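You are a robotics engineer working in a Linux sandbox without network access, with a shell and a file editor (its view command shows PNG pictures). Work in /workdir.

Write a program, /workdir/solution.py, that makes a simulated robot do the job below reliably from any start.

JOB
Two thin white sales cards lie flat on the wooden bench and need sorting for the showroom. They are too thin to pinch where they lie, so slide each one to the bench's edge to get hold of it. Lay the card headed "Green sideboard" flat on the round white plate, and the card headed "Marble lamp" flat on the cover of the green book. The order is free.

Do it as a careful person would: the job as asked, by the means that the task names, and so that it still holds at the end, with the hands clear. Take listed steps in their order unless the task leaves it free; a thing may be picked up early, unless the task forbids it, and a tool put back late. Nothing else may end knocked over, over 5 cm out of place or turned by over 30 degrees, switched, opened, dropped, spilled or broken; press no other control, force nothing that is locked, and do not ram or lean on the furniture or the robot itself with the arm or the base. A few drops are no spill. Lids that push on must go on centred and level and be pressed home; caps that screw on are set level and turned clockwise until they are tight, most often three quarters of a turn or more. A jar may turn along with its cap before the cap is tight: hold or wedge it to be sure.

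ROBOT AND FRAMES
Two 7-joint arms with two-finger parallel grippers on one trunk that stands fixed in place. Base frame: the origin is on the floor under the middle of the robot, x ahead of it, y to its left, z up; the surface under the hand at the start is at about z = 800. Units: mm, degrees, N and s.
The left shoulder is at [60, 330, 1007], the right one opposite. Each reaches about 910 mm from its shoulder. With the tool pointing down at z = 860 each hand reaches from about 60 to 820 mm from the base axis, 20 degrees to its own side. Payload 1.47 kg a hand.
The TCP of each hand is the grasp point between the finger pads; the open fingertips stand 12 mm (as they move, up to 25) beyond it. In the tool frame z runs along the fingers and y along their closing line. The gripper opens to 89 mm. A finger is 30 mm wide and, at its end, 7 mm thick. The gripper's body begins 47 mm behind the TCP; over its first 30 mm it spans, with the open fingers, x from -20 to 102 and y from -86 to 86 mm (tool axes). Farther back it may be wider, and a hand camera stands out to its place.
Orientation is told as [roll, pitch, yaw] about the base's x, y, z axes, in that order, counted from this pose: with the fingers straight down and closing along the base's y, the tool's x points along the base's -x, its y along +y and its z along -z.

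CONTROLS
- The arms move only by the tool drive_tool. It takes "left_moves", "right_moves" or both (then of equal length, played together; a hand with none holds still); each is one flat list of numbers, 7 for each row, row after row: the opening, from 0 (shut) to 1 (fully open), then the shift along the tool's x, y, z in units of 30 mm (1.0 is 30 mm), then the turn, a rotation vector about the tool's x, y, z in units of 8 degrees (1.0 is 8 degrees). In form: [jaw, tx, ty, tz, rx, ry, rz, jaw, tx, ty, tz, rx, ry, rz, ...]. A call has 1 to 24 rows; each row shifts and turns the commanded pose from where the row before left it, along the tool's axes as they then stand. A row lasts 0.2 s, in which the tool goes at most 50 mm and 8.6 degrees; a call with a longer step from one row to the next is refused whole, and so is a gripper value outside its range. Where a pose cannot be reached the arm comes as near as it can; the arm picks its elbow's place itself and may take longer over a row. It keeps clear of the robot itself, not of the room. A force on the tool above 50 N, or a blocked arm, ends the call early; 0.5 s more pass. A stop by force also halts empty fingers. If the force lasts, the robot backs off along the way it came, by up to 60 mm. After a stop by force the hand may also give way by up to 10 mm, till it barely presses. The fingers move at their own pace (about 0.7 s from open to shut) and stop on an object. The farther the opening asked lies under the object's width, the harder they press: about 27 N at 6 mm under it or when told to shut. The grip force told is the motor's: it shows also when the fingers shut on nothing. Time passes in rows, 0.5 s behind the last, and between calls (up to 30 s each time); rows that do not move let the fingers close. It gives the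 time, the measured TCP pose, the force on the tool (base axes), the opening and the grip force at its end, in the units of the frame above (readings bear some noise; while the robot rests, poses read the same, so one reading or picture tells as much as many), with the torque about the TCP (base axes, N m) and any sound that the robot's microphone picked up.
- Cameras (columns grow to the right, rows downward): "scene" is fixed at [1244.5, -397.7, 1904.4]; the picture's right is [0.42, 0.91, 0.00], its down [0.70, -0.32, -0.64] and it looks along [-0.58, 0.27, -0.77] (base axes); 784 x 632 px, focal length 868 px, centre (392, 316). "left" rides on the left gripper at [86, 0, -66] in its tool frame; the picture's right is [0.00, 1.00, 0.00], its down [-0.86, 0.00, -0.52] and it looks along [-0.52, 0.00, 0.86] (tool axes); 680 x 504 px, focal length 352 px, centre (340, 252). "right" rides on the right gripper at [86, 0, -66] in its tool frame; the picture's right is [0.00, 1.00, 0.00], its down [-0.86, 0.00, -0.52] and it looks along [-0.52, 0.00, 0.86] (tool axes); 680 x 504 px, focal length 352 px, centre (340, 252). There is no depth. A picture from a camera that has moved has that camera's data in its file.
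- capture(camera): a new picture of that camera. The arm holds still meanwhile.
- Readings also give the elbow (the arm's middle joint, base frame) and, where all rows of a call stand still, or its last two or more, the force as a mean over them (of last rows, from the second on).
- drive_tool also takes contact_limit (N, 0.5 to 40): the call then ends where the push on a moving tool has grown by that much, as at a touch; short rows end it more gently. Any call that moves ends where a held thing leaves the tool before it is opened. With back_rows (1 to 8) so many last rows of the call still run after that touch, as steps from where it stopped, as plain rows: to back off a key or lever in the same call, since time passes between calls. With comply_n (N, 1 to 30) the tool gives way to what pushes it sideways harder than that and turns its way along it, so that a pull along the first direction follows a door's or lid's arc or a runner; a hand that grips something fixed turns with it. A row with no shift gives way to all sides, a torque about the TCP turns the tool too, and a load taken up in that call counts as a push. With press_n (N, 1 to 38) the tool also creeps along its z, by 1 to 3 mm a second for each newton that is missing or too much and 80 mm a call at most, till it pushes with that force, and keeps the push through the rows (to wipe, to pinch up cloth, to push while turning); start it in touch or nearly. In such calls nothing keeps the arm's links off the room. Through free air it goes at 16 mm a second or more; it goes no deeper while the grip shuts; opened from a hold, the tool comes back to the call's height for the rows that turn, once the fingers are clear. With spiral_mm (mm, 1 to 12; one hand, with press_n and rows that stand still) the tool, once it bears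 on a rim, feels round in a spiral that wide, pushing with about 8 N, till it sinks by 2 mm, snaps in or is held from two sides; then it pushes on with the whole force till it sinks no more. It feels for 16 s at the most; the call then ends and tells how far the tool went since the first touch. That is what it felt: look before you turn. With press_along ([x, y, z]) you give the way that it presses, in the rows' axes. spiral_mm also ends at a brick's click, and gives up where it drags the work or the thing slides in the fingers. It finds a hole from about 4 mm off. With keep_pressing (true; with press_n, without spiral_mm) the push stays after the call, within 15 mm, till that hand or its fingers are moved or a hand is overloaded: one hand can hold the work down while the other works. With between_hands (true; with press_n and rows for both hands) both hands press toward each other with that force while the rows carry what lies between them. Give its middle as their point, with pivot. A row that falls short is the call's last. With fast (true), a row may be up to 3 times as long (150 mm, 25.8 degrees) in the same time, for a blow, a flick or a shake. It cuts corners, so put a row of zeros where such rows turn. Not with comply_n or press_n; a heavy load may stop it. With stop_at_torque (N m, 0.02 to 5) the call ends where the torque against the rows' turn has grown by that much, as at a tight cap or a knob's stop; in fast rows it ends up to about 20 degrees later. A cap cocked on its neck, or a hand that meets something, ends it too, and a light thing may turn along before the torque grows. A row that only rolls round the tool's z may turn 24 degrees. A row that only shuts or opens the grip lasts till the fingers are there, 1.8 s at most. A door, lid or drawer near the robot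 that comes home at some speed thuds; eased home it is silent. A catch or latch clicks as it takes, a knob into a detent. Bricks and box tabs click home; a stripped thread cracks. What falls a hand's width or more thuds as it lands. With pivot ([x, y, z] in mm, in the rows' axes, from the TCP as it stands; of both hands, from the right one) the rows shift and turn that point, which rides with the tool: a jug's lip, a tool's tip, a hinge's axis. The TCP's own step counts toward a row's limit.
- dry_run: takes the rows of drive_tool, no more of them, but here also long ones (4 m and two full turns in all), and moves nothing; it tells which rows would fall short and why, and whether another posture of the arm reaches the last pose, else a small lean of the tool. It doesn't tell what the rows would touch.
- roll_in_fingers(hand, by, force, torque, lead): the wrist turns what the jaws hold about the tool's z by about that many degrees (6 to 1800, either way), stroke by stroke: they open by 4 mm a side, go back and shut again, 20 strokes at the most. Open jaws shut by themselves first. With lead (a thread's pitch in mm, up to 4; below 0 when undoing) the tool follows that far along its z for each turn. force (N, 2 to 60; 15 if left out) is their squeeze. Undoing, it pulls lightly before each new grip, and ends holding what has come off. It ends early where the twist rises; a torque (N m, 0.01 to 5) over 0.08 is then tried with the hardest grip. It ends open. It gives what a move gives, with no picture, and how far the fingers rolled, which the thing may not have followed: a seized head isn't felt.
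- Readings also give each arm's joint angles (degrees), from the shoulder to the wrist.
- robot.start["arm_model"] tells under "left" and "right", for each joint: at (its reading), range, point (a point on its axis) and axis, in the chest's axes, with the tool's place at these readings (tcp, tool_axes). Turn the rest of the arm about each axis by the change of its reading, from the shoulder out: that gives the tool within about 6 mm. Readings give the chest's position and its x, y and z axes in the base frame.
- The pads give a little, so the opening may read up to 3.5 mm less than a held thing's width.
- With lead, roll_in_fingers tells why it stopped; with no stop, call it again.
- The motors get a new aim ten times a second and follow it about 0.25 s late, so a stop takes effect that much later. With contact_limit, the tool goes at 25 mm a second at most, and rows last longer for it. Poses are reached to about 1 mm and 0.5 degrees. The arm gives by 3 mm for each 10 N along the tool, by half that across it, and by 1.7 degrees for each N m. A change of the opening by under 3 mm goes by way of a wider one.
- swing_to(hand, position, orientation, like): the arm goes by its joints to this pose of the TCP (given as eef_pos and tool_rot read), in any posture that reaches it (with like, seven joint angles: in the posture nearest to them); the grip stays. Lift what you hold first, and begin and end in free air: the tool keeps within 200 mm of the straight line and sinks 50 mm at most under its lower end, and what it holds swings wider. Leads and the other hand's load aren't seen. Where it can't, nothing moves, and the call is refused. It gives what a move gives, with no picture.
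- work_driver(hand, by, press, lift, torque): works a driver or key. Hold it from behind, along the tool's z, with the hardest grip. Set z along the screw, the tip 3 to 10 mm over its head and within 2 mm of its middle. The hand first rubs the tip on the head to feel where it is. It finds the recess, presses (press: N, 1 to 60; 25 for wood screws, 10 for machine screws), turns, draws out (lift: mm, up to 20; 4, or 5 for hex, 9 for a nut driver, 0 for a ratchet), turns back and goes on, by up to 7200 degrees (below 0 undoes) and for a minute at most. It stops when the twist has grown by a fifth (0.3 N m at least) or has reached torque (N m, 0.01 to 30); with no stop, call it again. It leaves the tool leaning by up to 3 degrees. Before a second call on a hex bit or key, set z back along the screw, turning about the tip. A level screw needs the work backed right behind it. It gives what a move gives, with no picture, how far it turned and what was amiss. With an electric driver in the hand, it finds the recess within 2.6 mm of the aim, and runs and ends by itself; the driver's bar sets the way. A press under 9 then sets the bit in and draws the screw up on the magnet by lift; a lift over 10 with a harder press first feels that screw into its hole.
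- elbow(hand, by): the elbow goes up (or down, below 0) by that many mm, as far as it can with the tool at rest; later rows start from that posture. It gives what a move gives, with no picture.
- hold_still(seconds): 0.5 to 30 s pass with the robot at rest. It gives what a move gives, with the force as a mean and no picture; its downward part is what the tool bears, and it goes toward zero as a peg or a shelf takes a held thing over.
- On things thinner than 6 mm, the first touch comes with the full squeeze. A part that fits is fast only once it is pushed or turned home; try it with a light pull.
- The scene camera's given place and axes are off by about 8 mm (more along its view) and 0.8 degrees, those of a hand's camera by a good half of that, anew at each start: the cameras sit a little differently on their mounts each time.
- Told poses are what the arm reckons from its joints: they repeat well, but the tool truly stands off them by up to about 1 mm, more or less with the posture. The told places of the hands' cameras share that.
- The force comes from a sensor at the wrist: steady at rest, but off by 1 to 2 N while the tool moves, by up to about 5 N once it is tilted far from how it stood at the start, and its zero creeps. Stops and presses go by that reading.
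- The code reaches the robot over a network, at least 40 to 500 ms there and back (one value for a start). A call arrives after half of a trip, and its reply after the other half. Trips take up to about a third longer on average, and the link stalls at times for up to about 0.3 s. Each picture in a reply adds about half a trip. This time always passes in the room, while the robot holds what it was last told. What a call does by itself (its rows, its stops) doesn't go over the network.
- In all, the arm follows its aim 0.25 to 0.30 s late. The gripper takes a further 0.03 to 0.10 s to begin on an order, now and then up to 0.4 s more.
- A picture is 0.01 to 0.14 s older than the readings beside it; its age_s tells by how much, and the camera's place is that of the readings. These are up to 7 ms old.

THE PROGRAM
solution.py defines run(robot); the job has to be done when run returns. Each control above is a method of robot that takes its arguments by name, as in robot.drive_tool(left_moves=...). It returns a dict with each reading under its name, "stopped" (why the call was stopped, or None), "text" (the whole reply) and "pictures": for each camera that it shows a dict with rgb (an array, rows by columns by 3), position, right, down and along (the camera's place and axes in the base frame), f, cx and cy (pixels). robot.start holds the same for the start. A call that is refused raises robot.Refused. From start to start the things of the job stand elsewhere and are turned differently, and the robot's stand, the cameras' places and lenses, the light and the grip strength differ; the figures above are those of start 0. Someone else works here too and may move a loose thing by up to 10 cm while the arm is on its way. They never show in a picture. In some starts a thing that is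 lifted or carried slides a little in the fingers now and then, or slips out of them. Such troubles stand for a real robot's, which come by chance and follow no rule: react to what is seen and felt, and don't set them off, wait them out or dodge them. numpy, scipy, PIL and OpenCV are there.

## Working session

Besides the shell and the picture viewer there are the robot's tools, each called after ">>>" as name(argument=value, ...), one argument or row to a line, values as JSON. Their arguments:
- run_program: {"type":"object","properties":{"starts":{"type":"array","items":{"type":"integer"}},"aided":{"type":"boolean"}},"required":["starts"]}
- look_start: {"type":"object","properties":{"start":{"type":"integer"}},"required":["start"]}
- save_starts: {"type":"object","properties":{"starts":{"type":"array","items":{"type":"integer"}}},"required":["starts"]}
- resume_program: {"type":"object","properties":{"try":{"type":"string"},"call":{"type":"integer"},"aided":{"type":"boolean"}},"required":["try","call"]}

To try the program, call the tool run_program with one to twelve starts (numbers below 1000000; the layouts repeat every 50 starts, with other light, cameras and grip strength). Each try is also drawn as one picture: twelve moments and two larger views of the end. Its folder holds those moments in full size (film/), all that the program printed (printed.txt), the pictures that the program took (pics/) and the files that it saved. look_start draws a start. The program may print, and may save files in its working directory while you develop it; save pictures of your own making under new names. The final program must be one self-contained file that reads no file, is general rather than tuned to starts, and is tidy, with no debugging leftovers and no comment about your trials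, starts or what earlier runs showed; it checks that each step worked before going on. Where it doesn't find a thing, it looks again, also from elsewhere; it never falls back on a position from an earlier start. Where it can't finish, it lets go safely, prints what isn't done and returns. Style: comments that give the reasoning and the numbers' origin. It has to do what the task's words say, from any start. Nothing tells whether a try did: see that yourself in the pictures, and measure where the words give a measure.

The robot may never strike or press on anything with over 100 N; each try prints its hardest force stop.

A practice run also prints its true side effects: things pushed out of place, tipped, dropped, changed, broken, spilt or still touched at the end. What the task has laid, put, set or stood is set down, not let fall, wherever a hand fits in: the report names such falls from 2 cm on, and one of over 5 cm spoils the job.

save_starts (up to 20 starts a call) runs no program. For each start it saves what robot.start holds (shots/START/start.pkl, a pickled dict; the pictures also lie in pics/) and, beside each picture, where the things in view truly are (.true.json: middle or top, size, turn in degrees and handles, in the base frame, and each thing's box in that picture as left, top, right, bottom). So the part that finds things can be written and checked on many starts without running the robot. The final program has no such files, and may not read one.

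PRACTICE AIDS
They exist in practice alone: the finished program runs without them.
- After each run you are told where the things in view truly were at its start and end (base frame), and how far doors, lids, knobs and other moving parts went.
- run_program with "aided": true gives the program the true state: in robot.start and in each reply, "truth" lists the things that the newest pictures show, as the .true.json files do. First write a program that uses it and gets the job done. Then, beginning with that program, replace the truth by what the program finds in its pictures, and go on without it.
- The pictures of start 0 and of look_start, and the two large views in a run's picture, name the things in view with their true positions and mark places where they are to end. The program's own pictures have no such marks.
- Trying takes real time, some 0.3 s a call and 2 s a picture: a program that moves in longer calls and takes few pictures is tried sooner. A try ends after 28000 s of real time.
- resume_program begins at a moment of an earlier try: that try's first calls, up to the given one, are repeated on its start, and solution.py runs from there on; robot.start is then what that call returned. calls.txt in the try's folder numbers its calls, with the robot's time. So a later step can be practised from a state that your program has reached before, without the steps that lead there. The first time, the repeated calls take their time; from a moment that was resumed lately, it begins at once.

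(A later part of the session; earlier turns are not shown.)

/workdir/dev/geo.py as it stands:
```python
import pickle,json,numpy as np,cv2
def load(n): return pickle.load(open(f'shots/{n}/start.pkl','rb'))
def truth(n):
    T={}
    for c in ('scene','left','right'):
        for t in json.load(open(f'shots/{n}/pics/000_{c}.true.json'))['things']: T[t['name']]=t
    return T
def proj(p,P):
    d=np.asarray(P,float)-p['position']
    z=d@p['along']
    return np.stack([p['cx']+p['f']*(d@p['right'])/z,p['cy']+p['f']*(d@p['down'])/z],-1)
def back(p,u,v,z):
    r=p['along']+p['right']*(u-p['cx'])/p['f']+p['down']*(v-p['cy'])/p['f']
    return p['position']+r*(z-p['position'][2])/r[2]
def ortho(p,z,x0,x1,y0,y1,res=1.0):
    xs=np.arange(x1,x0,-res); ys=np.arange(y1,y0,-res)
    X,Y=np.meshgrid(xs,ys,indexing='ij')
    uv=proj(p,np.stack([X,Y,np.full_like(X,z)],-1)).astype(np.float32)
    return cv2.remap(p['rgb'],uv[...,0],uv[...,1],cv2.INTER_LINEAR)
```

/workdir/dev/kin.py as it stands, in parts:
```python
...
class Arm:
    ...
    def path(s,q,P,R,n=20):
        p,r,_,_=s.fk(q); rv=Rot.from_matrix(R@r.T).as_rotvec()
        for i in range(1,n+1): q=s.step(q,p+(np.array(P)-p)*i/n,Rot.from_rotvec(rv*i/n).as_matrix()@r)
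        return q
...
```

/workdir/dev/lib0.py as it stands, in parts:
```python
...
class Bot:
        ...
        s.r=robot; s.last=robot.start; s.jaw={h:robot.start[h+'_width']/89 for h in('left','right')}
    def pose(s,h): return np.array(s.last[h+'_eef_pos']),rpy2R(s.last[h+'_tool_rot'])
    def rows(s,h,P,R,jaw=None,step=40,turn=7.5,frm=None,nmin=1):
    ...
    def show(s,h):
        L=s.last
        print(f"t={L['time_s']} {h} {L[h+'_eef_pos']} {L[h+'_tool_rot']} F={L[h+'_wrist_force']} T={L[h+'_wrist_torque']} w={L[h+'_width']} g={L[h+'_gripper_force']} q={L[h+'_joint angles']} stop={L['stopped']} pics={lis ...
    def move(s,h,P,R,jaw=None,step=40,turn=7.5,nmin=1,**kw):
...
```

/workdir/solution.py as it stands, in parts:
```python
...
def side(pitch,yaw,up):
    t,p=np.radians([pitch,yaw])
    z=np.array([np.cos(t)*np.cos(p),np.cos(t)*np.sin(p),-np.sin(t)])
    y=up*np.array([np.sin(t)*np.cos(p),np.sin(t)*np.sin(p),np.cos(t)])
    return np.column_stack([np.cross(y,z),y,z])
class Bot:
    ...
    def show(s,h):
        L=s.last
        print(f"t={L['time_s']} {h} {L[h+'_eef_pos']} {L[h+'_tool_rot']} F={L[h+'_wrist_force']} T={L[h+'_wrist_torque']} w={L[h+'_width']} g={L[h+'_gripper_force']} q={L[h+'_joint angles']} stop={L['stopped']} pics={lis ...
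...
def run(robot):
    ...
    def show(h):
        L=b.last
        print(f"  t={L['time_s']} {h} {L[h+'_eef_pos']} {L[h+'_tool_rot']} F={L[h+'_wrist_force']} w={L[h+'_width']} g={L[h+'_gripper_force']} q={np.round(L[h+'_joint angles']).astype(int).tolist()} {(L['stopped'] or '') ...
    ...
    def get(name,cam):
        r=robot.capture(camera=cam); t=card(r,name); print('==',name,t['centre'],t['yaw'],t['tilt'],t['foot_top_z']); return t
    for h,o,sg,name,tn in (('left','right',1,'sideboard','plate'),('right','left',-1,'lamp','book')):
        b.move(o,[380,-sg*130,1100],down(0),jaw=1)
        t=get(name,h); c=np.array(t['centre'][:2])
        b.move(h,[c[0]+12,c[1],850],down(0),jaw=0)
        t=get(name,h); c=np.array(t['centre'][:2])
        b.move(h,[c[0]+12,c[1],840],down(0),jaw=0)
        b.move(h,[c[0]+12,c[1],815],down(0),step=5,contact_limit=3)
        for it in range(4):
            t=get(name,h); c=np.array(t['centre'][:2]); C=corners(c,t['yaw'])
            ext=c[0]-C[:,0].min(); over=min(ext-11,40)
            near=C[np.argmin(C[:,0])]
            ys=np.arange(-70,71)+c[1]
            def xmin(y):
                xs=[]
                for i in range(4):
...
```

View /workdir/dev/a.jpg

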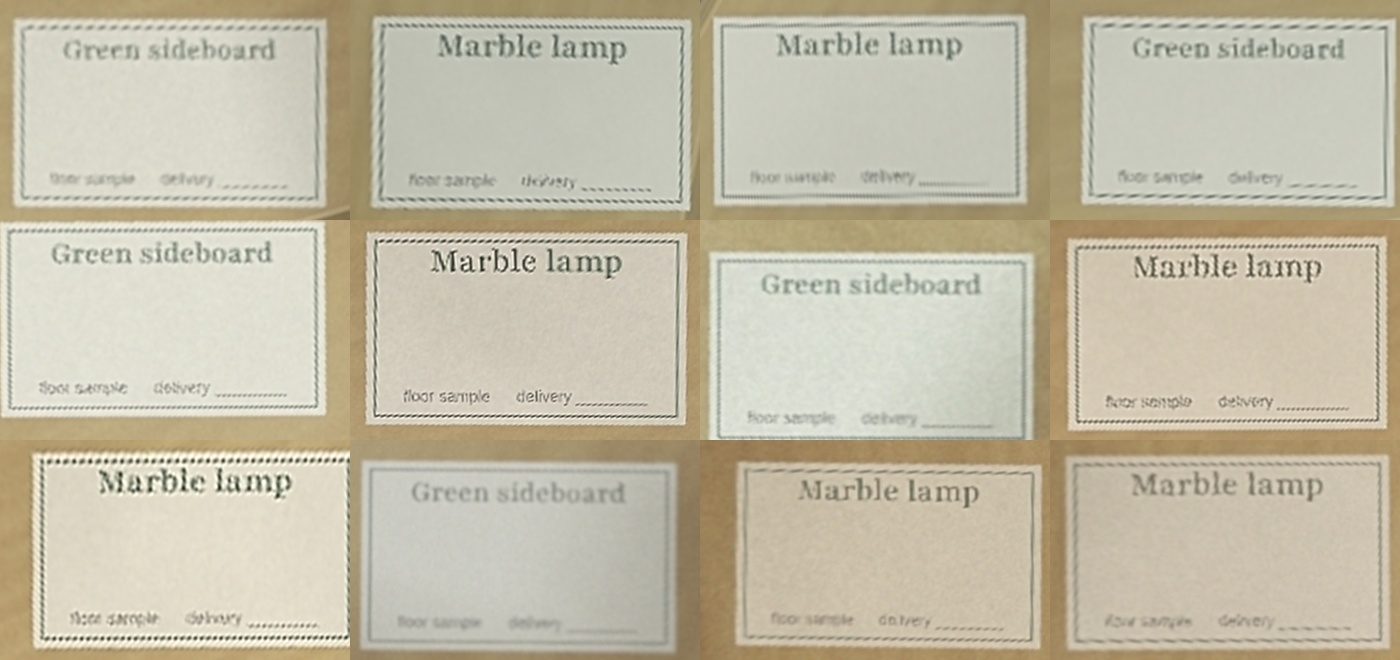

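```bash
cd /workdir
cat > dev/p_head.py <<'E'
"""Sort two sales cards: slide each to the bench's edge, pinch it there and lay it on its place.

For each card:
  1. The shut fingertips press on it and drag it till about 30 mm of it stand out over the edge.
  2. The hand turns nearly level, feels for the bench's front with its lower finger and pinches the card.
  3. The other hand's camera watches from above (a hand's own camera sees a held card edge-on) and
     measures the card in the fingers and the plate or book under it.
  4. The card's far end is set down first; the near end then slides down the lower finger.
After each card, and after any trouble, everything is looked for anew and the next step chosen from that.

Units: mm, degrees, N; base frame unless said otherwise.
"""
from collections import namedtuple

import cv2
import numpy as np
from scipy.optimize import least_squares
from scipy.spatial.transform import Rotation

JOBS = {"Green sideboard": "plate", "Marble lamp": "book"}

# The things' sizes, measured in the pictures.
BENCH_Z = 800.0                      # as the task gives it; refined by sight and by touch
CARD = np.array([63.5, 38.0])        # half sizes: a 5 x 3 inch card
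CARD_BORDER = CARD - 3.8             # the dark line printed round its face
BOOK = np.array([100.0, 70.0])       # half sizes of the cover
PLATE_RADIUS = 99.0
TOP = {"book": 28.0, "plate": 20.0}  # the cover and the rim over the bench
REST = {"book": 28.0, "plate": 9.5}  # a laid card over the bench; on the plate its corners lie on the slope

UP = np.array([0.0, 0.0, 1.0])

# A place and three axes (the columns). A card's axes: along its length, across it, out of its face.
Pose = namedtuple("Pose", "at axes")


class Trouble(Exception):
    """A step did not work; the hands withdraw and everything is looked for again."""


def turn(rotation_vector):
    return Rotation.from_rotvec(rotation_vector, degrees=True).as_matrix()


def heading_to(yaw):
    """The level unit vector at this angle from the base's x."""
    return turn(UP * yaw)[:, 0]


def yaw_of(vector):
    return float(np.degrees(np.arctan2(vector[1], vector[0])))


def tilt_of(pose):
    return float(np.degrees(np.arccos(min(1.0, abs(pose.axes[2, 2])))))


def level(vector):
    return np.array([vector[0], vector[1], 0.0])


def apart(a, b):
    """The distance between two places as seen from above."""
    return float(np.hypot(a[0] - b[0], a[1] - b[1]))


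def place(pose, points):
    """Points given in a pose's own plane, in the base frame."""
    return pose.at + points @ pose.axes[:, :2].T


def rectangle(half, spacing):
    """Points along a rectangle's sides, clear of its corners, and their outward normals."""
    points, normals = [], []
    for normal in np.array([(1.0, 0.0), (0.0, 1.0), (-1.0, 0.0), (0.0, -1.0)]):
        along = np.array([-normal[1], normal[0]])
        reach = abs(along @ half) - 3
        for step in np.linspace(-reach, reach, int(2 * reach / spacing) + 1):
            points.append(normal * half + along * step)
            normals.append(normal)
    return np.array(points), np.array(normals)


def corners(pose, half=CARD):
    return place(pose, half * np.array([(1, 1), (-1, 1), (-1, -1), (1, -1)]))


E
cat > dev/p_see.py <<'E'
# ---------------------------------------------------------------- seeing

ROUND = np.array([heading_to(angle)[:2] for angle in range(0, 360, 3)])
OUTLINES = {"card": rectangle(CARD_BORDER, 2.0), "book": rectangle(BOOK, 4.0),
            "plate": (ROUND * PLATE_RADIUS, ROUND)}

# A fitted outline: its pose, the share of it that was seen, and where (pixels; indices into the outline).
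Fit = namedtuple("Fit", "pose seen pixels index")


def tones(rgb):
    """Per pixel, in logarithms: red over blue, green over both, brightness.

    A colour cast only adds a constant to these and shade only changes the last."""
    r, g, b = cv2.split(np.log(cv2.GaussianBlur(rgb.astype(np.float32), (0, 0), 0.8) + 4))
    return np.dstack([r - b, g - (r + b) / 2, (r + g + b) / 3])


def wood_tone(rgb):
    """The bench's tones, from a picture in which it makes up most of the brighter half."""
    values = tones(rgb).reshape(-1, 3)
    return np.median(values[values[:, 2] > np.median(values[:, 2])], axis=0)


def ramp(value, zero, one):
    return np.clip((value - zero) / (one - zero), 0, 1).astype(np.float32)


class View:
    """A picture from a hand's camera, sorted into wood, white and green."""

    def __init__(self, picture, wood, mount):
        self.focal, self.centre = picture["f"], np.array([picture["cx"], picture["cy"]])
        self.told = Pose(np.array(picture["position"], float),
                         np.column_stack([picture["right"], picture["down"], picture["along"]]))
        self.mount = mount
        self.grey = picture["rgb"].astype(np.float32).mean(axis=2)
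        # Against the bench, white measures (-0.36, -0.06, +0.3) and the book's cloth (-0.27, +0.03, -0.35);
        # the bench itself stays within 0.07 in the first and falls to -0.6 in shade. The limits lie between.
        warmth, greenness, light = cv2.split(tones(picture["rgb"]) - wood.astype(np.float32))
        self.wood = ramp(warmth, -0.24, -0.08) * ramp(light, -1.1, -0.8)
        self.white = ramp(warmth, -0.12, -0.24) * ramp(greenness, 0.0, -0.03) * ramp(light, -0.7, -0.4)
        self.green = ramp(warmth, -0.08, -0.2) * ramp(greenness, -0.035, -0.005) * ramp(light, -1.2, -0.9)

    def camera(self, mount=None):
        """Where the camera is: as told, put right by its mount's error (a shift and a turn in its own axes)."""
        mount = self.mount if mount is None else mount
        return Pose(self.told.at + self.told.axes @ mount[:3], self.told.axes @ turn(mount[3:]))

    def pixels(self, points):
        camera = self.camera()
        local = (points - camera.at) @ camera.axes
        return self.centre + self.focal * local[..., :2] / np.maximum(local[..., 2:], 1.0)

    def on_plane(self, pixels, pose, mount=None):
        """Where the rays through these pixels meet a pose's plane, in that plane's own coordinates."""
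        camera = self.camera(mount)
        rays = np.column_stack([(pixels - self.centre) / self.focal, np.ones(len(pixels))])
        rays = rays @ camera.axes.T @ pose.axes
        eye = (camera.at - pose.at) @ pose.axes
        return eye[:2] - rays[:, :2] * eye[2] / rays[:, 2:]

    def sample(self, layer, pixels):
        """A layer's values at these pixels; 0 outside the picture."""
        return cv2.remap(layer, pixels.astype(np.float32), None, cv2.INTER_LINEAR)

    def smooth_grey(self, point, blur):
        """The grey picture, blurred by so many mm as measured at a point."""
        sigma = blur * self.focal / np.linalg.norm(point - self.camera().at)
        return cv2.GaussianBlur(self.grey, (0, 0), max(sigma, 0.3))


def grid(pose, half, step):
    """A grid on a pose's plane: its rows follow the pose's second axis, its columns the first."""
    first, second = np.meshgrid(np.arange(-half[0], half[0], step), np.arange(-half[1], half[1], step))
    return place(pose, np.dstack([first, second]))


def ink_map(grey, size):
    """How much darker than the paper round them the strokes thinner than so many cells are."""
    paper = cv2.morphologyEx(grey, cv2.MORPH_CLOSE, np.ones((size, size), np.uint8))
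    return (paper - grey) / (paper + 10)


def propose(view, kind, plane, half, most):
    """The likeliest rough poses of a thing in a plane, by sliding its outline over the rectified picture."""
    cell = 2.0
    if kind == "card":
        # The printed border shows on any ground, the white plate included. It is a faint line
        # (6 % of contrast with the softest lens), so it is picked out at twice the resolution.
        fine = view.pixels(grid(plane, half, cell / 2))
        paper = cv2.morphologyEx(view.sample(view.white, fine), cv2.MORPH_CLOSE, np.ones((5, 5), np.uint8))
        ink = ramp(ink_map(view.sample(view.smooth_grey(plane.at, 0.4), fine), 5), 0.025, 0.07) * paper
        ink = cv2.GaussianBlur(cv2.dilate(ink, np.ones((3, 3), np.uint8)), (0, 0), 1.2)
        layers = [(ink[::2, ::2], 0.0), ((paper * (1 - ink))[::2, ::2], -19.0)]
    else:
        pixels = view.pixels(grid(plane, half, cell))
        inside = view.green if kind == "book" else view.white
        layers = [(view.sample(inside, pixels), -6.0), (view.sample(view.wood, pixels), 7.0)]
    points, normals = OUTLINES[kind]
    radius = int(np.linalg.norm(points, axis=1).max() / cell) + 6
    best = np.zeros(layers[0][0].shape, np.float32)
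    best_yaw = np.zeros_like(best)
    for yaw in [0] if kind == "plate" else range(0, 180, 4):
        score = np.ones_like(best)
        for layer, offset in layers:
            cells = np.rint((points + offset * normals) @ turn(UP * yaw)[:2, :2].T / cell).astype(int) + radius
            stencil = np.zeros((2 * radius + 1, 2 * radius + 1), np.float32)
            np.add.at(stencil, (cells[:, 1], cells[:, 0]), 1 / len(cells))
            score *= cv2.filter2D(layer, -1, stencil, borderType=cv2.BORDER_CONSTANT)
        best_yaw[score > best] = yaw
        best = np.maximum(best, score)
    poses = []
    while len(poses) < most and best.max() > 0.15:  # 0.15: some 40 % of the outline fit both layers
        row, column = np.unravel_index(best.argmax(), best.shape)
        at = place(plane, np.array([column, row]) * cell - half)
        poses.append(Pose(at, plane.axes @ turn(UP * best_yaw[row, column])))
        cv2.circle(best, (int(column), int(row)), 12, 0, -1)
    return poses


def trace(view, kind, pose, reach):
    """Looks across the expected outline, so far to each side, for the true one. Gives pixels and indices."""
    points, normals = OUTLINES[kind]
    step = 0.25
    gap = int((1.9 if kind == "card" else 3.0) / step)  # the paper beside the line; the two sides of an edge
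    offsets = np.arange(-reach - gap * step, reach + (gap + 0.5) * step, step)
    pixels = view.pixels(place(pose, points[:, None] + offsets[None, :, None] * normals[:, None]))
    inner, middle, outer = slice(None, -2 * gap), slice(gap, -gap), slice(2 * gap, None)
    if kind == "card":
        grey = cv2.blur(view.sample(view.smooth_grey(pose.at, 0.25), pixels), (1, 3))  # joins a dotted line
        white = view.sample(view.white, pixels)
        paper = np.minimum(grey[:, inner], grey[:, outer])
        response = (paper - grey[:, middle]) / (paper + 10) * np.minimum(white[:, inner], white[:, outer])
        least = 0.02
    else:
        wood = view.sample(view.wood, pixels)
        inside = view.sample(view.green if kind == "book" else view.white, pixels)
        change = cv2.blur(wood, (gap, 1))
        response = np.minimum(inside[:, inner], wood[:, outer]) * (change[:, outer] - change[:, inner])
        response = cv2.blur(response, (2 * gap + 1, 1))
        least = 0.3
    index = np.flatnonzero(response.max(axis=1) > least)
    return pixels[index, response[index].argmax(axis=1) + gap], index


def moved(pose, change):
    """A pose shifted and turned in its own axes."""
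    return Pose(pose.at + pose.axes @ change[:3], pose.axes @ turn(change[3:]))


def misfit(view, kind, pose, pixels, index, mount=None):
    """How far traced points lie outside the outline of a thing at this pose."""
    points, normals = OUTLINES[kind]
    return ((view.on_plane(pixels, pose, mount) - points[index]) * normals[index]).sum(axis=1)


def fit(view, kind, guess):
    """Refines a rough pose. A card may also rise and tilt; the plate and the book stand on the bench."""
    freedom = np.array([30, 30, 8, 4, 4, 20] if kind == "card" else [30, 30, 1, 0.02, 0.02, 20])
    change = np.zeros(6)
    for reach in (5.0, 3.0, 1.5) if kind == "card" else (10.0, 6.0, 4.0):
        pixels, index = trace(view, kind, moved(guess, change), reach)
        if len(index) < 20:
            return Fit(guess, 0.0, pixels, index)
        change = least_squares(
            lambda c: np.r_[misfit(view, kind, moved(guess, c), pixels, index), 0.3 * c / freedom],
            change, loss="cauchy", f_scale=reach / 4, max_nfev=15).x
    pose = moved(guess, change)
    good = abs(misfit(view, kind, pose, pixels, index)) < (0.8 if kind == "card" else 3.0)
    return Fit(pose, good.sum() / len(OUTLINES[kind][0]), pixels[good], index[good])


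def detect(view, kind, planes, half):
    """The things of a kind near these planes, the best seen first. More than half an outline has to show."""
    fits = [fit(view, kind, guess) for plane in planes
            for guess in propose(view, kind, plane, np.array(half, float), 3 if kind == "card" else 1)]
    found = []
    for one in sorted(fits, key=lambda f: -f.seen):
        if one.seen > (0.55 if kind == "card" else 0.4) and all(apart(one.pose.at, f.pose.at) > 20 for f in found):
            found.append(one)
    return found


def word_shape(ink):
    """A line of print cut to its bounds and brought to a standard size, as columns of unit length."""
    rows = np.flatnonzero(np.sort(ink, axis=1)[:, -4] > 0.35)
    columns = np.flatnonzero(ink.max(axis=0) > 0.35)
    if len(rows) < 8 or len(columns) < 40:
        return None
    line = cv2.resize(ink[rows[0]:rows[-1] + 1, columns[0]:columns[-1] + 1], (120, 16), interpolation=cv2.INTER_AREA)
    line = cv2.GaussianBlur(line, (0, 0), 1.0)
    return (line - line.mean()) / line.std()


def typeset(text):
    page = np.zeros((90, 40 * len(text)), np.uint8)
    cv2.putText(page, text, (10, 60), cv2.FONT_HERSHEY_COMPLEX, 1.6, 255, 3)
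    return word_shape(page.astype(np.float32) / 255)


def likeness(seen, wanted):
    """How alike two lines of print are, 1 at best; letters may shift a little, as they do between typefaces."""
    cost = ((seen[:, :, None] - wanted[:, None, :]) ** 2).mean(axis=0)
    size = len(cost)
    total = np.full((size + 1, size + 1), np.inf)
    total[0, 0] = 0
    for i in range(size):
        for j in range(max(0, i - 5), min(size, i + 6)):
            total[i + 1, j + 1] = cost[i, j] + min(total[i, j], total[i, j + 1] + 0.3, total[i + 1, j] + 0.3)
    return 1 - total[-1, -1] / size / 2


def read_heading(view, pose):
    """Which of the job's headings the card bears, or None where neither stands out."""
    scores = dict.fromkeys(JOBS, 0.0)
    for end_up in (0, 180):
        # The heading fills the band from 2 to 16 mm inside the border along one long side.
        axes = pose.axes @ turn(UP * end_up)
        band = Pose(pose.at + axes[:, 1] * (CARD_BORDER[1] - 9), axes)
        grey = view.sample(view.smooth_grey(pose.at, 0.2), view.pixels(grid(band, (CARD_BORDER[0] - 4, 7.2), 0.4)))
        ink = ink_map(grey[::-1], 15)
        shape = word_shape(ink / max(np.percentile(ink, 98), 0.05))
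        if shape is not None:
            for name in JOBS:
                scores[name] = max(scores[name], likeness(shape, typeset(name)))
    second, first = sorted(JOBS, key=scores.get)
    read_heading.scores = scores
    return first if scores[first] > 0.6 and scores[first] > scores[second] + 0.08 else None


def find_edge(view, around, half):
    """The bench's front edge as a pose (first axis into the bench, second along the edge), or None.

    It is the straight line at which the wood begins as seen from the robot. The camera has to be over
    the bench; from farther back the wood would begin at the lower side of the bench's front."""
    points = grid(around, half, 0.5)[::6]
    pixels = view.pixels(points)
    wood = cv2.erode((view.sample(view.wood, pixels) > 0.5).astype(np.uint8), np.ones((1, 9), np.uint8), anchor=(0, 0))
    shown = view.sample(np.ones_like(view.wood), pixels) > 0.99
    rows, first = np.arange(len(points)), wood.argmax(axis=1)
    usable = (first > 16) & shown[rows, first - 16] & (view.sample(view.white, pixels)[rows, first - 6] < 0.5)
    x, y = points[rows, first][usable, :2].T
    if len(x) < 20:
        return None
    # Of the lines within 10 degrees of the base's y, the one with the most points; fingers give slanted ones.
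    slopes = np.tan(np.radians(np.arange(-10, 10.1, 0.5)))
    offsets = x - slopes[:, None] * y
    near = abs(offsets[:, :, None] - offsets[:, None, :]) < 1.8
    inliers = near[np.unravel_index(near.sum(axis=2).argmax(), offsets.shape)]
    if inliers.sum() < 20 or np.ptp(y[inliers]) < 0.5 * half[1]:
        return None
    slope, offset = np.polyfit(y[inliers], x[inliers], 1)
    middle = y[inliers].mean()
    edge = Pose(np.array([offset + slope * middle, middle, around.at[2]]), turn(-UP * np.degrees(np.arctan(slope))))
    return edge if (view.camera().at - edge.at) @ edge.axes[:, 0] > 0 else None


def solve_mount(sightings):
    """The error of a camera's mount and the card's pose, from (view, fit) pairs of one card lying flat.

    Gives None where the views disagree, as they do when the card was moved between them."""
    card = sightings[0][1].pose
    card = Pose(card.at, turn(UP * yaw_of(card.axes[:, 0])))

    def card_at(unknowns):
        return moved(card, np.r_[unknowns[6:9], 0, 0, unknowns[9]])

    def errors(unknowns):
        # The card looks the same turned end for end, so each fit keeps its own numbering of the outline.
        flat = card_at(unknowns)
        return np.concatenate([
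            misfit(view, "card", moved(flat, np.r_[np.zeros(5), 180 * (f.pose.axes[:, 0] @ card.axes[:, 0] < 0)]),
                   f.pixels, f.index, unknowns[:6]) for view, f in sightings])

    # The task gives the size of the error: about 4.5 mm and 0.45 degrees.
    usual = np.array([4.5, 4.5, 4.5, 0.45, 0.45, 0.45])
    unknowns = least_squares(lambda u: np.r_[errors(u), 2 * u[:6] / usual], np.zeros(10)).x
    solve_mount.rms = np.sqrt(np.mean(errors(unknowns) ** 2))
    if np.sqrt(np.mean(errors(unknowns) ** 2)) > 0.8:
        return None
    return unknowns[:6], card_at(unknowns)


E
cat > dev/t_see.py <<'E'
import sys,time; sys.path.insert(0,'dev')
from geo import load,truth
exec(open('dev/p_head.py').read()+open('dev/p_see.py').read())
np.set_printoptions(precision=1,suppress=True)
NM={'Green sideboard':'sideboard sales card','Marble lamp':'lamp sales card','book':'dark linen book','plate':'side plate'}
for n in map(int,sys.argv[1:]):
    s=load(n);T=truth(n)
    for c in ('left','right'):
        t0=time.time()
        p=s['pictures'][c]; v=View(p,wood_tone(p['rgb']),np.zeros(6))
        at=lambda z:Pose(np.array([540,p['position'][1],z]),np.eye(3))
        out=[]
        for f in detect(v,'card',[at(804),at(822)],(300,380)):
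            nm=read_heading(v,f.pose)
            tn=min(JOBS,key=lambda k:apart(T[NM[k]]['centre'],f.pose.at)); t=T[NM[tn]]
            sc=read_heading.scores
            out.append(f"{tn[0]}{'+' if nm==tn else '?' if nm is None else '!!WRONG'} {sc[tn]:.2f}/{sum(sc.values())-sc[tn]:.2f} s{f.seen:.2f} {f.pose.at-t['centre']} t{tilt_of(f.pose):.0f}")
        for k in ('book','plate'):
            for f in detect(v,k,[at(800+TOP[k])],(330,420)):
                t=T[NM[k]]; out.append(f"{k[0]} s{f.seen:.2f} {(f.pose.at-t['centre'])[:2]}"+(f" y{(yaw_of(f.pose.axes[:,0])-t['yaw']+90)%180-90:.0f}" if k=='book' else ''))
        e=find_edge(v,Pose(np.array([350,p['position'][1],800]),np.eye(3)),(150,300))
        print(n,c[0],' | '.join(out),'' if e is None else f'E{e.at[0]:.1f}',f'{time.time()-t0:.1f}s')
E
python3 dev/t_see.py 0 1 2 3 5 7 8 10
```

```text
0 l G+ 0.78/0.39 s1.00 [ 1.5  1.4 -4.7] t1 | G? 0.30/0.50 s0.58 [ 2.9 22.6  5.8] t3 | G? 0.28/0.47 s0.56 [ -7.9 -19.5   2.8] t2 | b s0.52 [2.7 0.7] y0 | p s0.87 [-5.8  0.3]  1.5s
0 r M+ 0.92/0.16 s1.00 [-3.9  1.8  3.3] t1 | M? 0.40/0.19 s0.58 [25.5  3.8 -7.2] t7 | M? 0.35/0.10 s0.57 [-28.7  -3.9   0.1] t3 | G? 0.35/0.40 s0.57 [-2.5 -2.6  5.7] t2  1.5s
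1 l M+ 0.92/0.18 s1.00 [-0.2 -4.6 -4.8] t1 | G+ 0.84/0.40 s1.00 [ 0.2 -5.8 -5.2] t1 | M? 0.50/0.19 s0.57 [17.8 11.9  1.9] t3 | p s1.00 [-4.5 -5.8]  1.5s
1 r M+ 0.92/0.16 s1.00 [ 2.9 -3.3  7.8] t2 | M? 0.42/0.25 s0.56 [29.2 11.5  8. ] t0 | b s0.57 [-14.6  -4.5] y0 | p s0.51 [-2.3 -7.8]  1.5s
2 l G? 0.19/0.06 s0.58 [ 3.4  3.2 -1.9] t2 | p s1.00 [0.8 0.2]  1.5s
2 r b s0.78 [-1.  -2.9] y-1  1.4s
3 l G+ 0.86/0.37 s1.00 [3.8 3.6 9.9] t1 | G? 0.28/0.46 s0.58 [ -7.7 -16.1  17.4] t3 | p s1.00 [-0.3  3.7]  1.7s
3 r M+ 0.92/0.17 s1.00 [-0.3  1.9  5.5] t1 | M? 0.43/0.20 s0.56 [ -8.9 -28.2   2.3] t3 | M? 0.42/0.27 s0.56 [ 8.6 26.7 -0.2] t5 | b s0.61 [2.2 1.1] y-0  1.6s
5 l G+ 0.84/0.37 s1.00 [-10.7  -0.9  10.5] t1 | M+ 0.89/0.18 s0.74 [-11.4   0.4   7.6] t0 | G? 0.25/0.47 s0.56 [  2.6 -22.8  13.4] t3 | b s0.60 [-32.9   9.1] y-0 | p s1.00 [-16.5  -4.2]  1.5s
5 r M+ 0.88/0.21 s1.00 [-2.6  0.2  3. ] t2 | G? 0.56/0.37 s0.83 [-2.9 -1.9  1.5] t1 | M? 0.50/0.21 s0.57 [-10.7 -23.2  -8.4] t14 | b s0.71 [-20.3   3.1] y-2  1.5s
7 l G+ 0.84/0.38 s1.00 [-1.5 -3.1 -0.1] t1 | M? 0.38/0.15 s0.73 [-3.5 -0.4  0.6] t0 | p s0.93 [-5.4 -4.7]  1.5s
7 r M+ 0.88/0.21 s1.00 [-1.4  4.6 -8.3] t2 | b s0.49 [-1.2  5.1] y-0  1.5s
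8 l p s0.97 [-5.7 -6.8]  1.4s
8 r M+ 0.90/0.16 s1.00 [-4.2  0.   9.4] t1 | G? 0.44/0.18 s0.62 [-2.8 -0.   4.6] t1 | b s0.51 [-1.3  1.8] y-0  1.5s
10 l M+ 0.76/0.14 s0.83 [-0.6  2.3  9.6] t0 | G+ 0.62/0.42 s0.70 [ 0.1 -1.7  7.3] t0 | M? 0.40/0.21 s0.56 [-14.8  19.9  10.2] t4 | p s0.88 [-9.2 -0. ]  1.5s
10 r M+ 0.91/0.14 s1.00 [-9.9 -3.9  8.7] t1 | M? 0.43/0.26 s0.59 [-19.3  18.2  -7.1] t10 | M? 0.26/0.41 s0.56 [  9.  -24.8   3.9] t3 | b s0.49 [-33.7  -0.6] y0  1.5s
```

```bash
cd /workdir; python3 - <<'E'
import sys; sys.path.insert(0,'dev')
from geo import load,truth
exec(open('dev/p_head.py').read()+open('dev/p_see.py').read())
A=[];B=[]
for n,c in ((1,'right'),(5,'right'),(3,'right'),(7,'right'),(4,'right')):
    p=load(n)['pictures'][c]; v=View(p,wood_tone(p['rgb']),np.zeros(6))
    u,w=v.pixels(np.array(truth(n)['dark linen book']['centre'])).astype(int)
    sl=(slice(w-110,w+110),slice(u-130,u+130))
    A.append(p['rgb'][sl]); B.append((np.dstack([v.wood,v.green,v.white])*255).astype(np.uint8)[sl])
cv2.imwrite('dev/a.jpg',np.vstack([np.hstack(A),np.hstack(B)])[:,:,::-1])
E
```

```text
(no output)
```

View /workdir/dev/a.jpg

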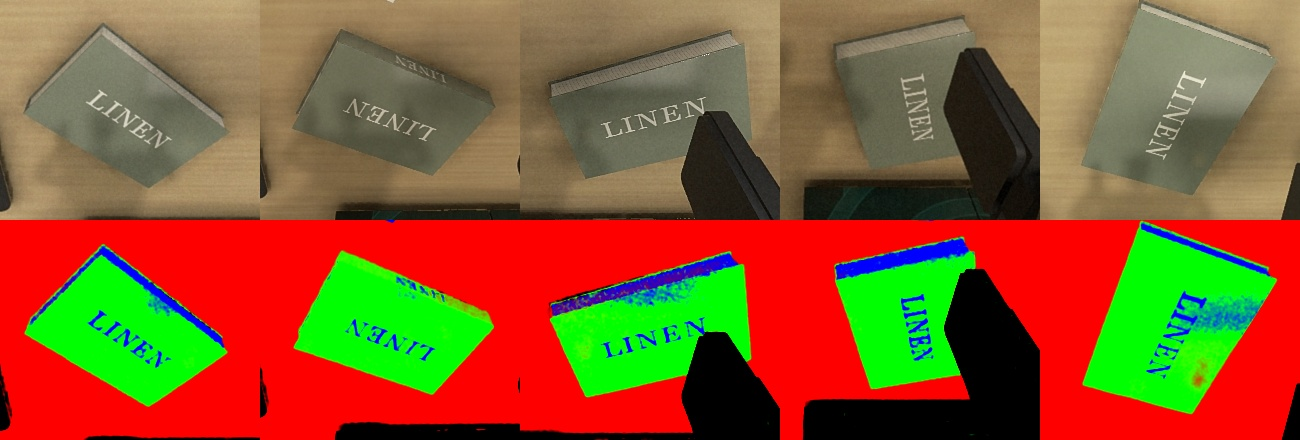

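```bash
cd /workdir; python3 - <<'E'
s=open('dev/p_see.py').read()
s=s.replace('''def trace(view, kind, pose, reach):
    """Looks across the expected outline, so far to each side, for the true one. Gives pixels and indices."""
    points, normals = OUTLINES[kind]
''','''def outline(view, kind, pose):
    """A thing's outline in its own plane. Where a side of the book faces the camera, it is that side's foot."""
    points, normals = OUTLINES[kind]
    if kind == "book":
        eye = (view.camera().at - pose.at) @ pose.axes
        facing = ((eye[:2] - points) * normals).sum(axis=1, keepdims=True) > 0
        points = points + facing * (eye[:2] - points) * TOP["book"] / (eye[2] + TOP["book"])
    return points, normals


def trace(view, kind, pose, reach):
    """Looks across the expected outline, so far to each side, for the true one. Gives pixels and indices."""
    points, normals = outline(view, kind, pose)
''')
s=s.replace('''        inside = view.sample(view.green if kind == "book" else view.white, pixels)
''','''        inside = view.sample(view.green + view.white if kind == "book" else view.white, pixels)
''')
s=s.replace('''    points, normals = OUTLINES[kind]
    return ((view.on_plane''','''    points, normals = outline(view, kind, pose)
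    return ((view.on_plane''')
s=s.replace('''        inside = view.green if kind == "book" else view.white
        layers = [(view.sample(inside, pixels), -6.0), (view.sample(view.wood, pixels), 7.0)]
''','''        # Beside the book's cover the pale edges of its pages may show.
        inside, outside = (view.green, view.wood + view.white) if kind == "book" else (view.white, view.wood)
        layers = [(view.sample(inside, pixels), -6.0), (view.sample(outside, pixels), 7.0)]
''')
s=s.replace("else (10.0, 6.0, 4.0)","else (22.0, 12.0, 6.0, 4.0)")
a=s.index('def detect('); b=s.index('def word_shape')
s=s[:a]+'''def detect(view, kind, planes, half, least):
    """The things of a kind near these planes of whose outline at least that share shows, the best seen first."""
    fits = [fit(view, kind, guess) for plane in planes
            for guess in propose(view, kind, plane, np.array(half, float), 4 if kind == "card" else 1)]
    found = []
    for one in sorted(fits, key=lambda f: -f.seen):
        # Two sides of a card and a line of its print also pass for over half of a card, overlapping the true one.
        if one.seen >= least and all(apart(one.pose.at, f.pose.at) > 60 or one.seen > 0.8 and
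                                     apart(one.pose.at, f.pose.at) > 15 for f in found):
            found.append(one)
    return found


'''+s[b:]
s=s.replace("    read_heading.scores = scores\n","").replace("    solve_mount.rms = np.sqrt(np.mean(errors(unknowns) ** 2))\n","")
s=s.replace('''    """A line of print cut to its bounds and brought to a standard size, as columns of unit length."""''','''    """A line of print cut to its bounds and brought to a standard size and contrast."""''')
open('dev/p_see.py','w').write(s)
t=open('dev/t_see.py').read()
t=t.replace("(300,380))","(300,380),0.65)").replace("(330,420))","(330,420),0.45)").replace("            sc=read_heading.scores\n","").replace(" {sc[tn]:.2f}/{sum(sc.values())-sc[tn]:.2f}","").replace(",f'{time.time()-t0:.1f}s'","")
open('dev/t_see.py','w').write(t)
E
python3 dev/t_see.py 1 3 5 7 10 11 12 13 | sed 's/  */ /g'
cat > dev/p_move.py <<'E'
# ---------------------------------------------------------------- moving

TIP = 24.7                            # the fingertips beyond the TCP, shut or nearly; felt on the bench
FULL_GAP = 89.0
CAMERA = np.array([86.0, 0.0, -66.0])  # in the tool's axes; it looks 31 degrees toward the fingers
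POINTING_DOWN = np.diag([-1.0, 1.0, -1.0])  # the tool's axes at roll, pitch and yaw 0

# The arm keeps its elbow near where it finds it. From this posture (camera on the hand's far side) every
# joint stays well inside its range through dragging, pinching and laying down; it is the same for both arms.
REST_JOINTS = [30.0, -45.0, -20.0, 118.0, -15.0, 85.0, 25.0]


def camera_on_top(pitch, yaw):
    """Tool axes: pointing toward yaw, so far below level, the fingers side by side and the camera above."""
    return turn(UP * yaw) @ turn([0, pitch, 0]) @ np.array([[0.0, 0, 1], [0, -1, 0], [1, 0, 0]])


class Arm:
    """One arm: straight moves, touching, dragging and looking."""

    def __init__(self, robot, name, readings):
        self.robot, self.name, self.readings = robot, name, readings
        self.side = 1 if name == "left" else -1
        self.shoulder = np.array([60.0, 330.0 * self.side, 1007.0])
        self.gap = FULL_GAP
        self.held = None  # the pose of a pinched card in the tool's axes
        self.wood = wood_tone(robot.start["pictures"][name]["rgb"])
        self.mount = np.zeros(6)
        # High and to its own side, out of the other arm's way.
        self.rest = Pose(np.array([320.0, 370.0 * self.side, 1160.0]), camera_on_top(70, 0))

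    @property
    def pose(self):
        angles = self.readings[self.name + "_tool_rot"]
        return Pose(np.array(self.readings[self.name + "_eef_pos"], float),
                    Rotation.from_euler("xyz", angles, degrees=True).as_matrix() @ POINTING_DOWN)

    def bearing(self, point):
        return yaw_of(point - self.shoulder)

    def jaws_level(self, pitch, yaw):
        """Tool axes with one finger above the other and the camera toward the robot's middle."""
        return camera_on_top(pitch, yaw) @ turn(UP * 90 * self.side)

    def face_up(self, axes):
        """With the jaws level: the normal of the pads' plane that points upward."""
        return -self.side * axes[:, 1]

    def rows(self, goals, step, turn_step):
        """drive_tool rows along straight lines from the present pose through the goals."""
        rows, (at, axes) = [], self.pose
        for goal in goals:
            shift = goal.at - at
            spin = Rotation.from_matrix(axes.T @ goal.axes).as_rotvec(degrees=True)
            count = int(np.ceil(max(np.linalg.norm(shift) / step, np.linalg.norm(spin) / turn_step, 1)))
            for _ in range(count):
                rows.append([self.gap / FULL_GAP, *(shift @ axes / count / 30), *(spin / count / 8)])
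                axes = axes @ turn(spin / count)
            at = goal.at
        return rows

    def moves(self, rows):
        return {self.name + "_moves": [float(value) for row in rows for value in row]}

    def drive(self, rows, **options):
        """Plays rows, 24 to a call. Gives why they were stopped, or None."""
        for first in range(0, len(rows), 24):
            reply = self.robot.drive_tool(**self.moves(rows[first:first + 24]), **options)
            self.readings.update(reply)
            if reply["stopped"]:
                return reply["stopped"]
        return None

    def can_reach(self, *goals):
        return "every row is in reach" in self.robot.dry_run(**self.moves(self.rows(goals, 200, 40)[:24]))["text"]

    def move(self, *goals, step=45.0, turn_step=8.0, touch=None):
        """Goes through the goals. With touch (N) it stops at a touch, and tells whether there was one."""
        options = {"contact_limit": touch} if touch else {}
        stopped = self.drive(self.rows(goals, step, turn_step), **options)
        if stopped and "held thing left" in stopped:
            if self.held:
                self.held = None
                raise Trouble("the card slipped out of the fingers")
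            stopped = self.drive(self.rows(goals[-1:], step, turn_step), **options)
        if stopped and touch and "changed by as much as was asked" in stopped:
            return True
        if stopped:
            raise Trouble(f"the {self.name} arm was {stopped}")
        off_turn = Rotation.from_matrix(self.pose.axes.T @ goals[-1].axes).magnitude()
        if np.linalg.norm(self.pose.at - goals[-1].at) > 6 or np.degrees(off_turn) > 4:
            raise Trouble(f"the {self.name} arm fell short of {goals[-1].at.round()}")
        return False

    def shift(self, by, **options):
        return self.move(Pose(self.pose.at + by, self.pose.axes), **options)

    def set_gap(self, gap):
        self.gap = gap
        return self.drive([[gap / FULL_GAP] + [0.0] * 6] * 3)

    def drag(self, by, force):
        """With the fingertips on a card, presses and moves by so much (at most 45 mm), ending unstrained.

        The fingertips grip the card little better than the bench does: at 6 N and 30 mm/s it lags by a quarter,
        at 12 N and 16 mm/s hardly at all. The friction bends the arm back by 0.37 mm for each N of the press, so
        the rows go that much farther and return. Three still rows let the press build up."""
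        at, axes = self.pose
        slack = by / np.linalg.norm(by) * 0.37 * force
        still = [[0.0] * 7]
        rows = self.rows([Pose(at + by + slack, axes), Pose(at + by, axes)], 3.2, 8)
        stopped = self.drive(still * 3 + rows + still, press_n=force)
        if stopped and "held thing left" not in stopped:
            raise Trouble(f"the drag was {stopped}")

    def park(self):
        """Goes to the rest pose, and back into the rest posture if the elbow has wandered."""
        joints = self.name + "_joint angles"
        if np.linalg.norm(self.pose.at - self.rest.at) > 5:
            self.gap = FULL_GAP
            # At the start the camera is on the near side; the swing below takes it round the way the wrist allows.
            facing = self.pose.axes[:, 0] @ self.rest.axes[:, 0] > -0.5
            goal = self.rest if facing else Pose(self.rest.at, self.pose.axes)
            # Wherever this ends, it is higher than it began; the swing does the rest.
            self.drive(self.rows([goal], 45, 8))
        if np.abs(np.subtract(self.readings[joints], REST_JOINTS)).max() > 25:
            angles = Rotation.from_matrix(self.rest.axes @ POINTING_DOWN).as_euler("xyz", degrees=True)
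            self.readings.update(self.robot.swing_to(
                hand=self.name, position=self.rest.at.tolist(), orientation=angles.tolist(), like=REST_JOINTS))

    def view(self):
        return View(self.robot.capture(camera=self.name)["pictures"][self.name], self.wood, self.mount)

    def vantage(self, point, height, back, yaw):
        """The tool's pose that has the camera so high over a point and so far back from it, facing yaw.

        The point then shows 8 degrees above the picture's middle, clear of the fingers."""
        axes = camera_on_top(np.degrees(np.arctan2(height, back)) - 31 + 8, yaw)
        return Pose(point + UP * height - heading_to(yaw) * back - axes @ CAMERA, axes)

    def go_to_see(self, point, height, back=0.0, yaw=None):
        """Takes the camera over a point; where that is out of reach, to as near as it gets."""
        yaw = self.bearing(point) if yaw is None else yaw
        for more in (0, 60, 120, 200):
            goal = self.vantage(point, height, back + more, yaw)
            if self.can_reach(goal):
                self.gap = FULL_GAP
                self.move(goal)
                return
        raise Trouble(f"the {self.name} camera cannot get over {point.round()}")


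E
cat > dev/p_job.py <<'E'
# ---------------------------------------------------------------- the job

CARD_RIM = np.vstack([rectangle(CARD, 4.0)[0], CARD * np.array([(1, 1), (-1, 1), (-1, -1), (1, -1)])])
FINGER_HALF_WIDTH = 15.0
OVERHANG = 30.0      # of the card's middle line: the pads are 38 mm long
STAYS_ON = 11.0      # the card's middle stays this far inside the edge, some five times the error of seeing it
PRESS_BEHIND = 12.0  # the fingertips press this far beyond the card's middle, so they stay over the bench
PINCH_GAP = 22.0     # the opening round a card
PINCH_PITCH = 8.0    # as level as the arm gets over the robot's own stand when the bench is at its nearest
RAMP_PITCH = 46.0    # steep enough for the card to slide off the pad and the knuckle to clear the plate's rim
KNUCKLE = (65.0, 51.0)  # the shut gripper's lowest point: behind the fingertips, below the pads; felt on the bench

# Where along the edge a hand can pinch, counted toward its own side, with a cost in mm of dragging. Farther
# out its own shoulder is in the way and in the middle the robot's mast; beyond that it reaches across.
PINCH_SPOTS = [(105, 0), (88, 15), (122, 15), (-90, 300), (-120, 300)]

# Where to look for things whose place is not known: the front of the bench, its back, then in between and aside.
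SEARCH_POINTS = [(420, 150), (420, -150), (660, 230), (660, -130), (450, 330), (450, -330), (440, 20),
                 (660, 40), (660, 400), (660, -330), (540, 150), (540, -150)]


def outside_by(kind, pose, points):
    """How far points lie outside a thing, seen from above; below 0 inside it."""
    local = (points - pose.at) @ turn(UP * yaw_of(pose.axes[:, 0]))[:, :2]
    if kind == "plate":
        return np.linalg.norm(local, axis=-1) - PLATE_RADIUS
    beyond = abs(local) - (BOOK if kind == "book" else CARD)
    return np.linalg.norm(np.maximum(beyond, 0), axis=-1) + np.minimum(beyond.max(axis=-1), 0)


def stands_out(card, direction, width):
    """How far a card reaches from its middle in a direction, within a band so wide to each side."""
    rim = place(card, CARD_RIM) - card.at
    return (rim @ direction)[abs(rim @ np.cross(card.axes[:, 2], direction)) <= width].max()


class Job:
    def __init__(self, robot):
        self.robot = robot
        readings = dict(robot.start)
        self.left, self.right = Arm(robot, "left", readings), Arm(robot, "right", readings)
        self.bench = BENCH_Z
        self.edge = None
        self.things = {}  # poses by heading, "plate" and "book"
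        self.calibrated = set()
        self.nudges = dict.fromkeys(JOBS, 0)

    def other(self, arm):
        return self.right if arm is self.left else self.left

    def arm_for(self, point):
        return self.left if point[1] > 0 else self.right

    def carrier(self, name):
        """The hand that lays a card: each serves the place that lies more to its side."""
        own, = (self.things[kind].at[1] for card, kind in JOBS.items() if card == name)
        others, = (self.things[kind].at[1] for card, kind in JOBS.items() if card != name)
        return self.left if own > others else self.right

    def plane(self, point, height):
        return Pose(np.array([point[0], point[1], self.bench + height]), np.eye(3))

    # ------------------------------------------------------------ finding things

    def look(self, point, height, arm=None, back=40.0, yaw=None):
        """A picture from above a point of the bench, with the other hand out of the way."""
        arm = arm or self.arm_for(point)
        self.other(arm).park()
        arm.go_to_see(self.plane(point, 0).at, height, back, yaw)
        return arm.view()

    def lying_cards(self, view, point, half):
        """The cards round a point, on the bench or on something, by heading (None: could not be read)."""
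        fits = detect(view, "card", [self.plane(point, 3), self.plane(point, 22)], (half, half), 0.65)
        return {read_heading(view, f.pose): f for f in reversed(fits)}

    def find_place(self, view, kind, point, half, least):
        fits = detect(view, kind, [self.plane(point, TOP[kind])], (half, half), least)
        return fits[0].pose if fits else None

    def survey(self):
        """Looks for everything anew: where it was last seen, then at card-like glimpses, then all over."""
        wanted = [*JOBS, "plate", "book"]
        last_seen, found, glimpses = dict(self.things), {}, []
        search = list(SEARCH_POINTS)
        for _ in range(len(search) + 8):
            missing = [name for name in wanted if name not in found]
            if not missing and self.edge:
                self.things = found
                return
            hint = next((name for name in missing if name in last_seen), None)
            if hint:
                point, height = last_seen.pop(hint).at, 320
            elif glimpses and any(name in JOBS for name in missing):
                point, height = glimpses.pop(), 240
            elif search:
                point, height = search.pop(0), 340
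            else:
                break
            view = self.look(point, height, yaw=0)
            for name, card in self.lying_cards(view, point, 330).items():
                if name and card.seen > 0.8:
                    found.setdefault(name, card.pose)
                elif name not in found and height > 240 and all(
                        apart(card.pose.at, pose.at) > 40 for key, pose in found.items() if key in JOBS):
                    glimpses.append(card.pose.at)
            for kind in TOP:
                pose = None if kind in found else self.find_place(view, kind, point, 330, 0.75)
                if pose:
                    found[kind] = pose
            self.edge = self.edge or find_edge(view, self.plane((point[0] - 80, point[1]), 0), (160, 280))
        self.things.update(found)
        raise Trouble("not found: " + (", ".join(name for name in wanted if name not in found) or "the bench's edge"))

    def calibrate(self, arm):
        """Measures how a camera sits on its mount, from one card seen from three directions."""
        flat = [self.things[name] for name in JOBS if self.lies_on_bench(name)]
        if not flat:
            return
        point = min(flat, key=lambda card: apart(card.at, arm.shoulder)).at
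        sightings = []
        for height, back, swing in ((230, 150, 0), (200, -50, 35), (200, -50, -35)):
            view = self.look(point, height, arm, back, arm.bearing(point) + swing)
            fits = detect(view, "card", [self.plane(point, 0)], (110, 110), 0.8)
            if not fits:
                raise Trouble("a card is no longer where it was")
            sightings.append((view, fits[0]))
        solved = solve_mount(sightings)
        if not solved:
            raise Trouble("three views of a card disagree")
        arm.mount, card = solved
        self.bench, self.edge = float(card.at[2]), None
        self.calibrated.add(arm)

    # ------------------------------------------------------------ judging

    def room(self, name, points, kinds=None):
        """How far points are from the things other than the named card."""
        return np.min([outside_by(kind, pose, points) for kind, pose in self.things.items()
                       if kind != name and (kinds is None or kind in kinds)], axis=0)

    def lies_on_bench(self, name):
        card = self.things[name]
        # A corner can lie under the plate's rim; a card that leans on the plate or the book tilts by over 8 degrees.
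        return tilt_of(card) < 5 and self.room(name, card.at, TOP) > 0

    def is_laid(self, name):
        """Whether a card lies flat in the middle of its plate or book."""
        card, kind = self.things[name], JOBS[name]
        off = apart(card.at, self.things[kind].at)
        over = outside_by(kind, self.things[kind], corners(card)).max()
        # 12 mm off its middle, the plate's slope tilts a card by 4 degrees. Across the book a card barely fits.
        centred = off < 12 if kind == "plate" else over < -1 or off < 5
        return tilt_of(card) < 8 and (centred or self.nudges[name] >= 2 and over < 8)

    # ------------------------------------------------------------ sliding

    def brink(self, card, along):
        """Where a card's middle has to be for the pinch, at this y on the edge."""
        inward, sideways = self.edge.axes[:, 0], self.edge.axes[:, 1]
        inside = max(STAYS_ON, stands_out(card, -inward, 2.5) - OVERHANG)
        return self.edge.at + sideways * (along - self.edge.at[1]) / sideways[1] + inward * inside

    def route(self, name):
        """The cheapest way for a card to the edge, straight or by one bend, that touches nothing on the bench.

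        Gives (cost, bends, y on the edge), or None."""
        card = self.things[name]
        rim = level_rim = (place(card, CARD_RIM[::3]) - card.at) * [1, 1, 0]
        rim = np.vstack([level_rim, (corners(card) - card.at) * [1, 1, 0]])
        needed = min(12.0, self.room(name, card.at + rim).min() - 1)

        def free(start, end):
            way = np.linspace(start, end, int(apart(start, end) / 8) + 2)
            return self.room(name, way[:, None] + rim).min() >= needed

        bends = [self.edge.at + self.edge.axes @ (inward, y - self.edge.at[1], 0)
                 for inward in range(40, 330, 30) for y in range(-450, 451, 30)]
        options = []
        for spot, cost in PINCH_SPOTS:
            along = spot * self.carrier(name).side
            end = self.brink(card, along)
            if self.room(name, end + rim).min() >= 10:
                options.append((cost + apart(card.at, end), [], along, end))
                options += [(cost + 30 + apart(card.at, b) + apart(b, end), [b], along, end) for b in bends]
        for cost, way, along, end in sorted(options, key=lambda option: option[0]):
            stops = [card.at, *way, end]
            if all(free(a, b) for a, b in zip(stops, stops[1:])):
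                return cost, way, along
        return None

    def press_on(self, arm, card, offset, axes):
        """Sets the shut fingertips on a card, beside its middle by an offset."""
        spot = card.at + offset
        spot[2] -= offset @ card.axes[:, 2] / card.axes[2, 2]
        above = np.array([spot[0], spot[1], max(spot[2] + 15, self.bench + TOP["book"] + 12) + TIP])
        if arm.pose.at[2] < above[2] - 3:
            arm.shift(UP * (above[2] - arm.pose.at[2]), step=10)
        arm.gap = 0.0
        arm.move(Pose(above, axes))
        if not arm.move(Pose(spot + UP * (TIP - 10), axes), step=5, touch=3):
            raise Trouble("the fingertips found no card under them")
        if abs(arm.pose.at[2] - TIP - spot[2]) > 8:
            raise Trouble("the fingertips met something other than the card")

    def slide(self, name, stops, offset, force=12.0):
        """Drags a card through the stops, each a function from its pose to (where to, whether it is there).

        Between the pulls the dragging hand's own camera checks where the card has got to."""
        planned = self.things[name]
        arm = self.arm_for(planned.at)
        card = self.lying_cards(self.look(planned.at, 220, arm, 0, 0), planned.at, 190).get(name)
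        if not card:
            raise Trouble(f'"{name}" is not where it was')
        self.things[name] = card = card.pose
        if apart(card.at, planned.at) > 10:
            raise Trouble(f'"{name}" has been moved')
        # The camera looks back at the edge. Far in, where tall things stand behind, it is turned aside.
        far_in = (card.at - self.edge.at) @ self.edge.axes[:, 0] > 280
        axes = camera_on_top(90, -80 * arm.side if far_in else 0)
        self.press_on(arm, card, offset, axes)
        for _ in range(24):
            view = arm.view()
            felt = Pose(np.append(card.at[:2], card.at[2]), card.axes)
            fits = detect(view, "card", [felt], (110, 110), 0.45)
            if not fits or apart(fits[0].pose.at, card.at) > 22:
                raise Trouble(f'"{name}" is not under the fingertips')
            self.things[name] = card = fits[0].pose
            near_edge = self.edge.at + self.edge.axes[:, 1] * ((card.at - self.edge.at) @ self.edge.axes[:, 1])
            if apart(card.at, near_edge) < 70:
                # Seen in the same picture as the card, the edge shares any error with it.
                edge = find_edge(view, Pose(near_edge, self.edge.axes), (16, 130))
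                if edge and abs((edge.at - near_edge) @ self.edge.axes[:, 0]) < 7:
                    self.edge = Pose(edge.at, self.edge.axes)
            while stops and stops[0](card)[1]:
                stops = stops[1:]
            if not stops:
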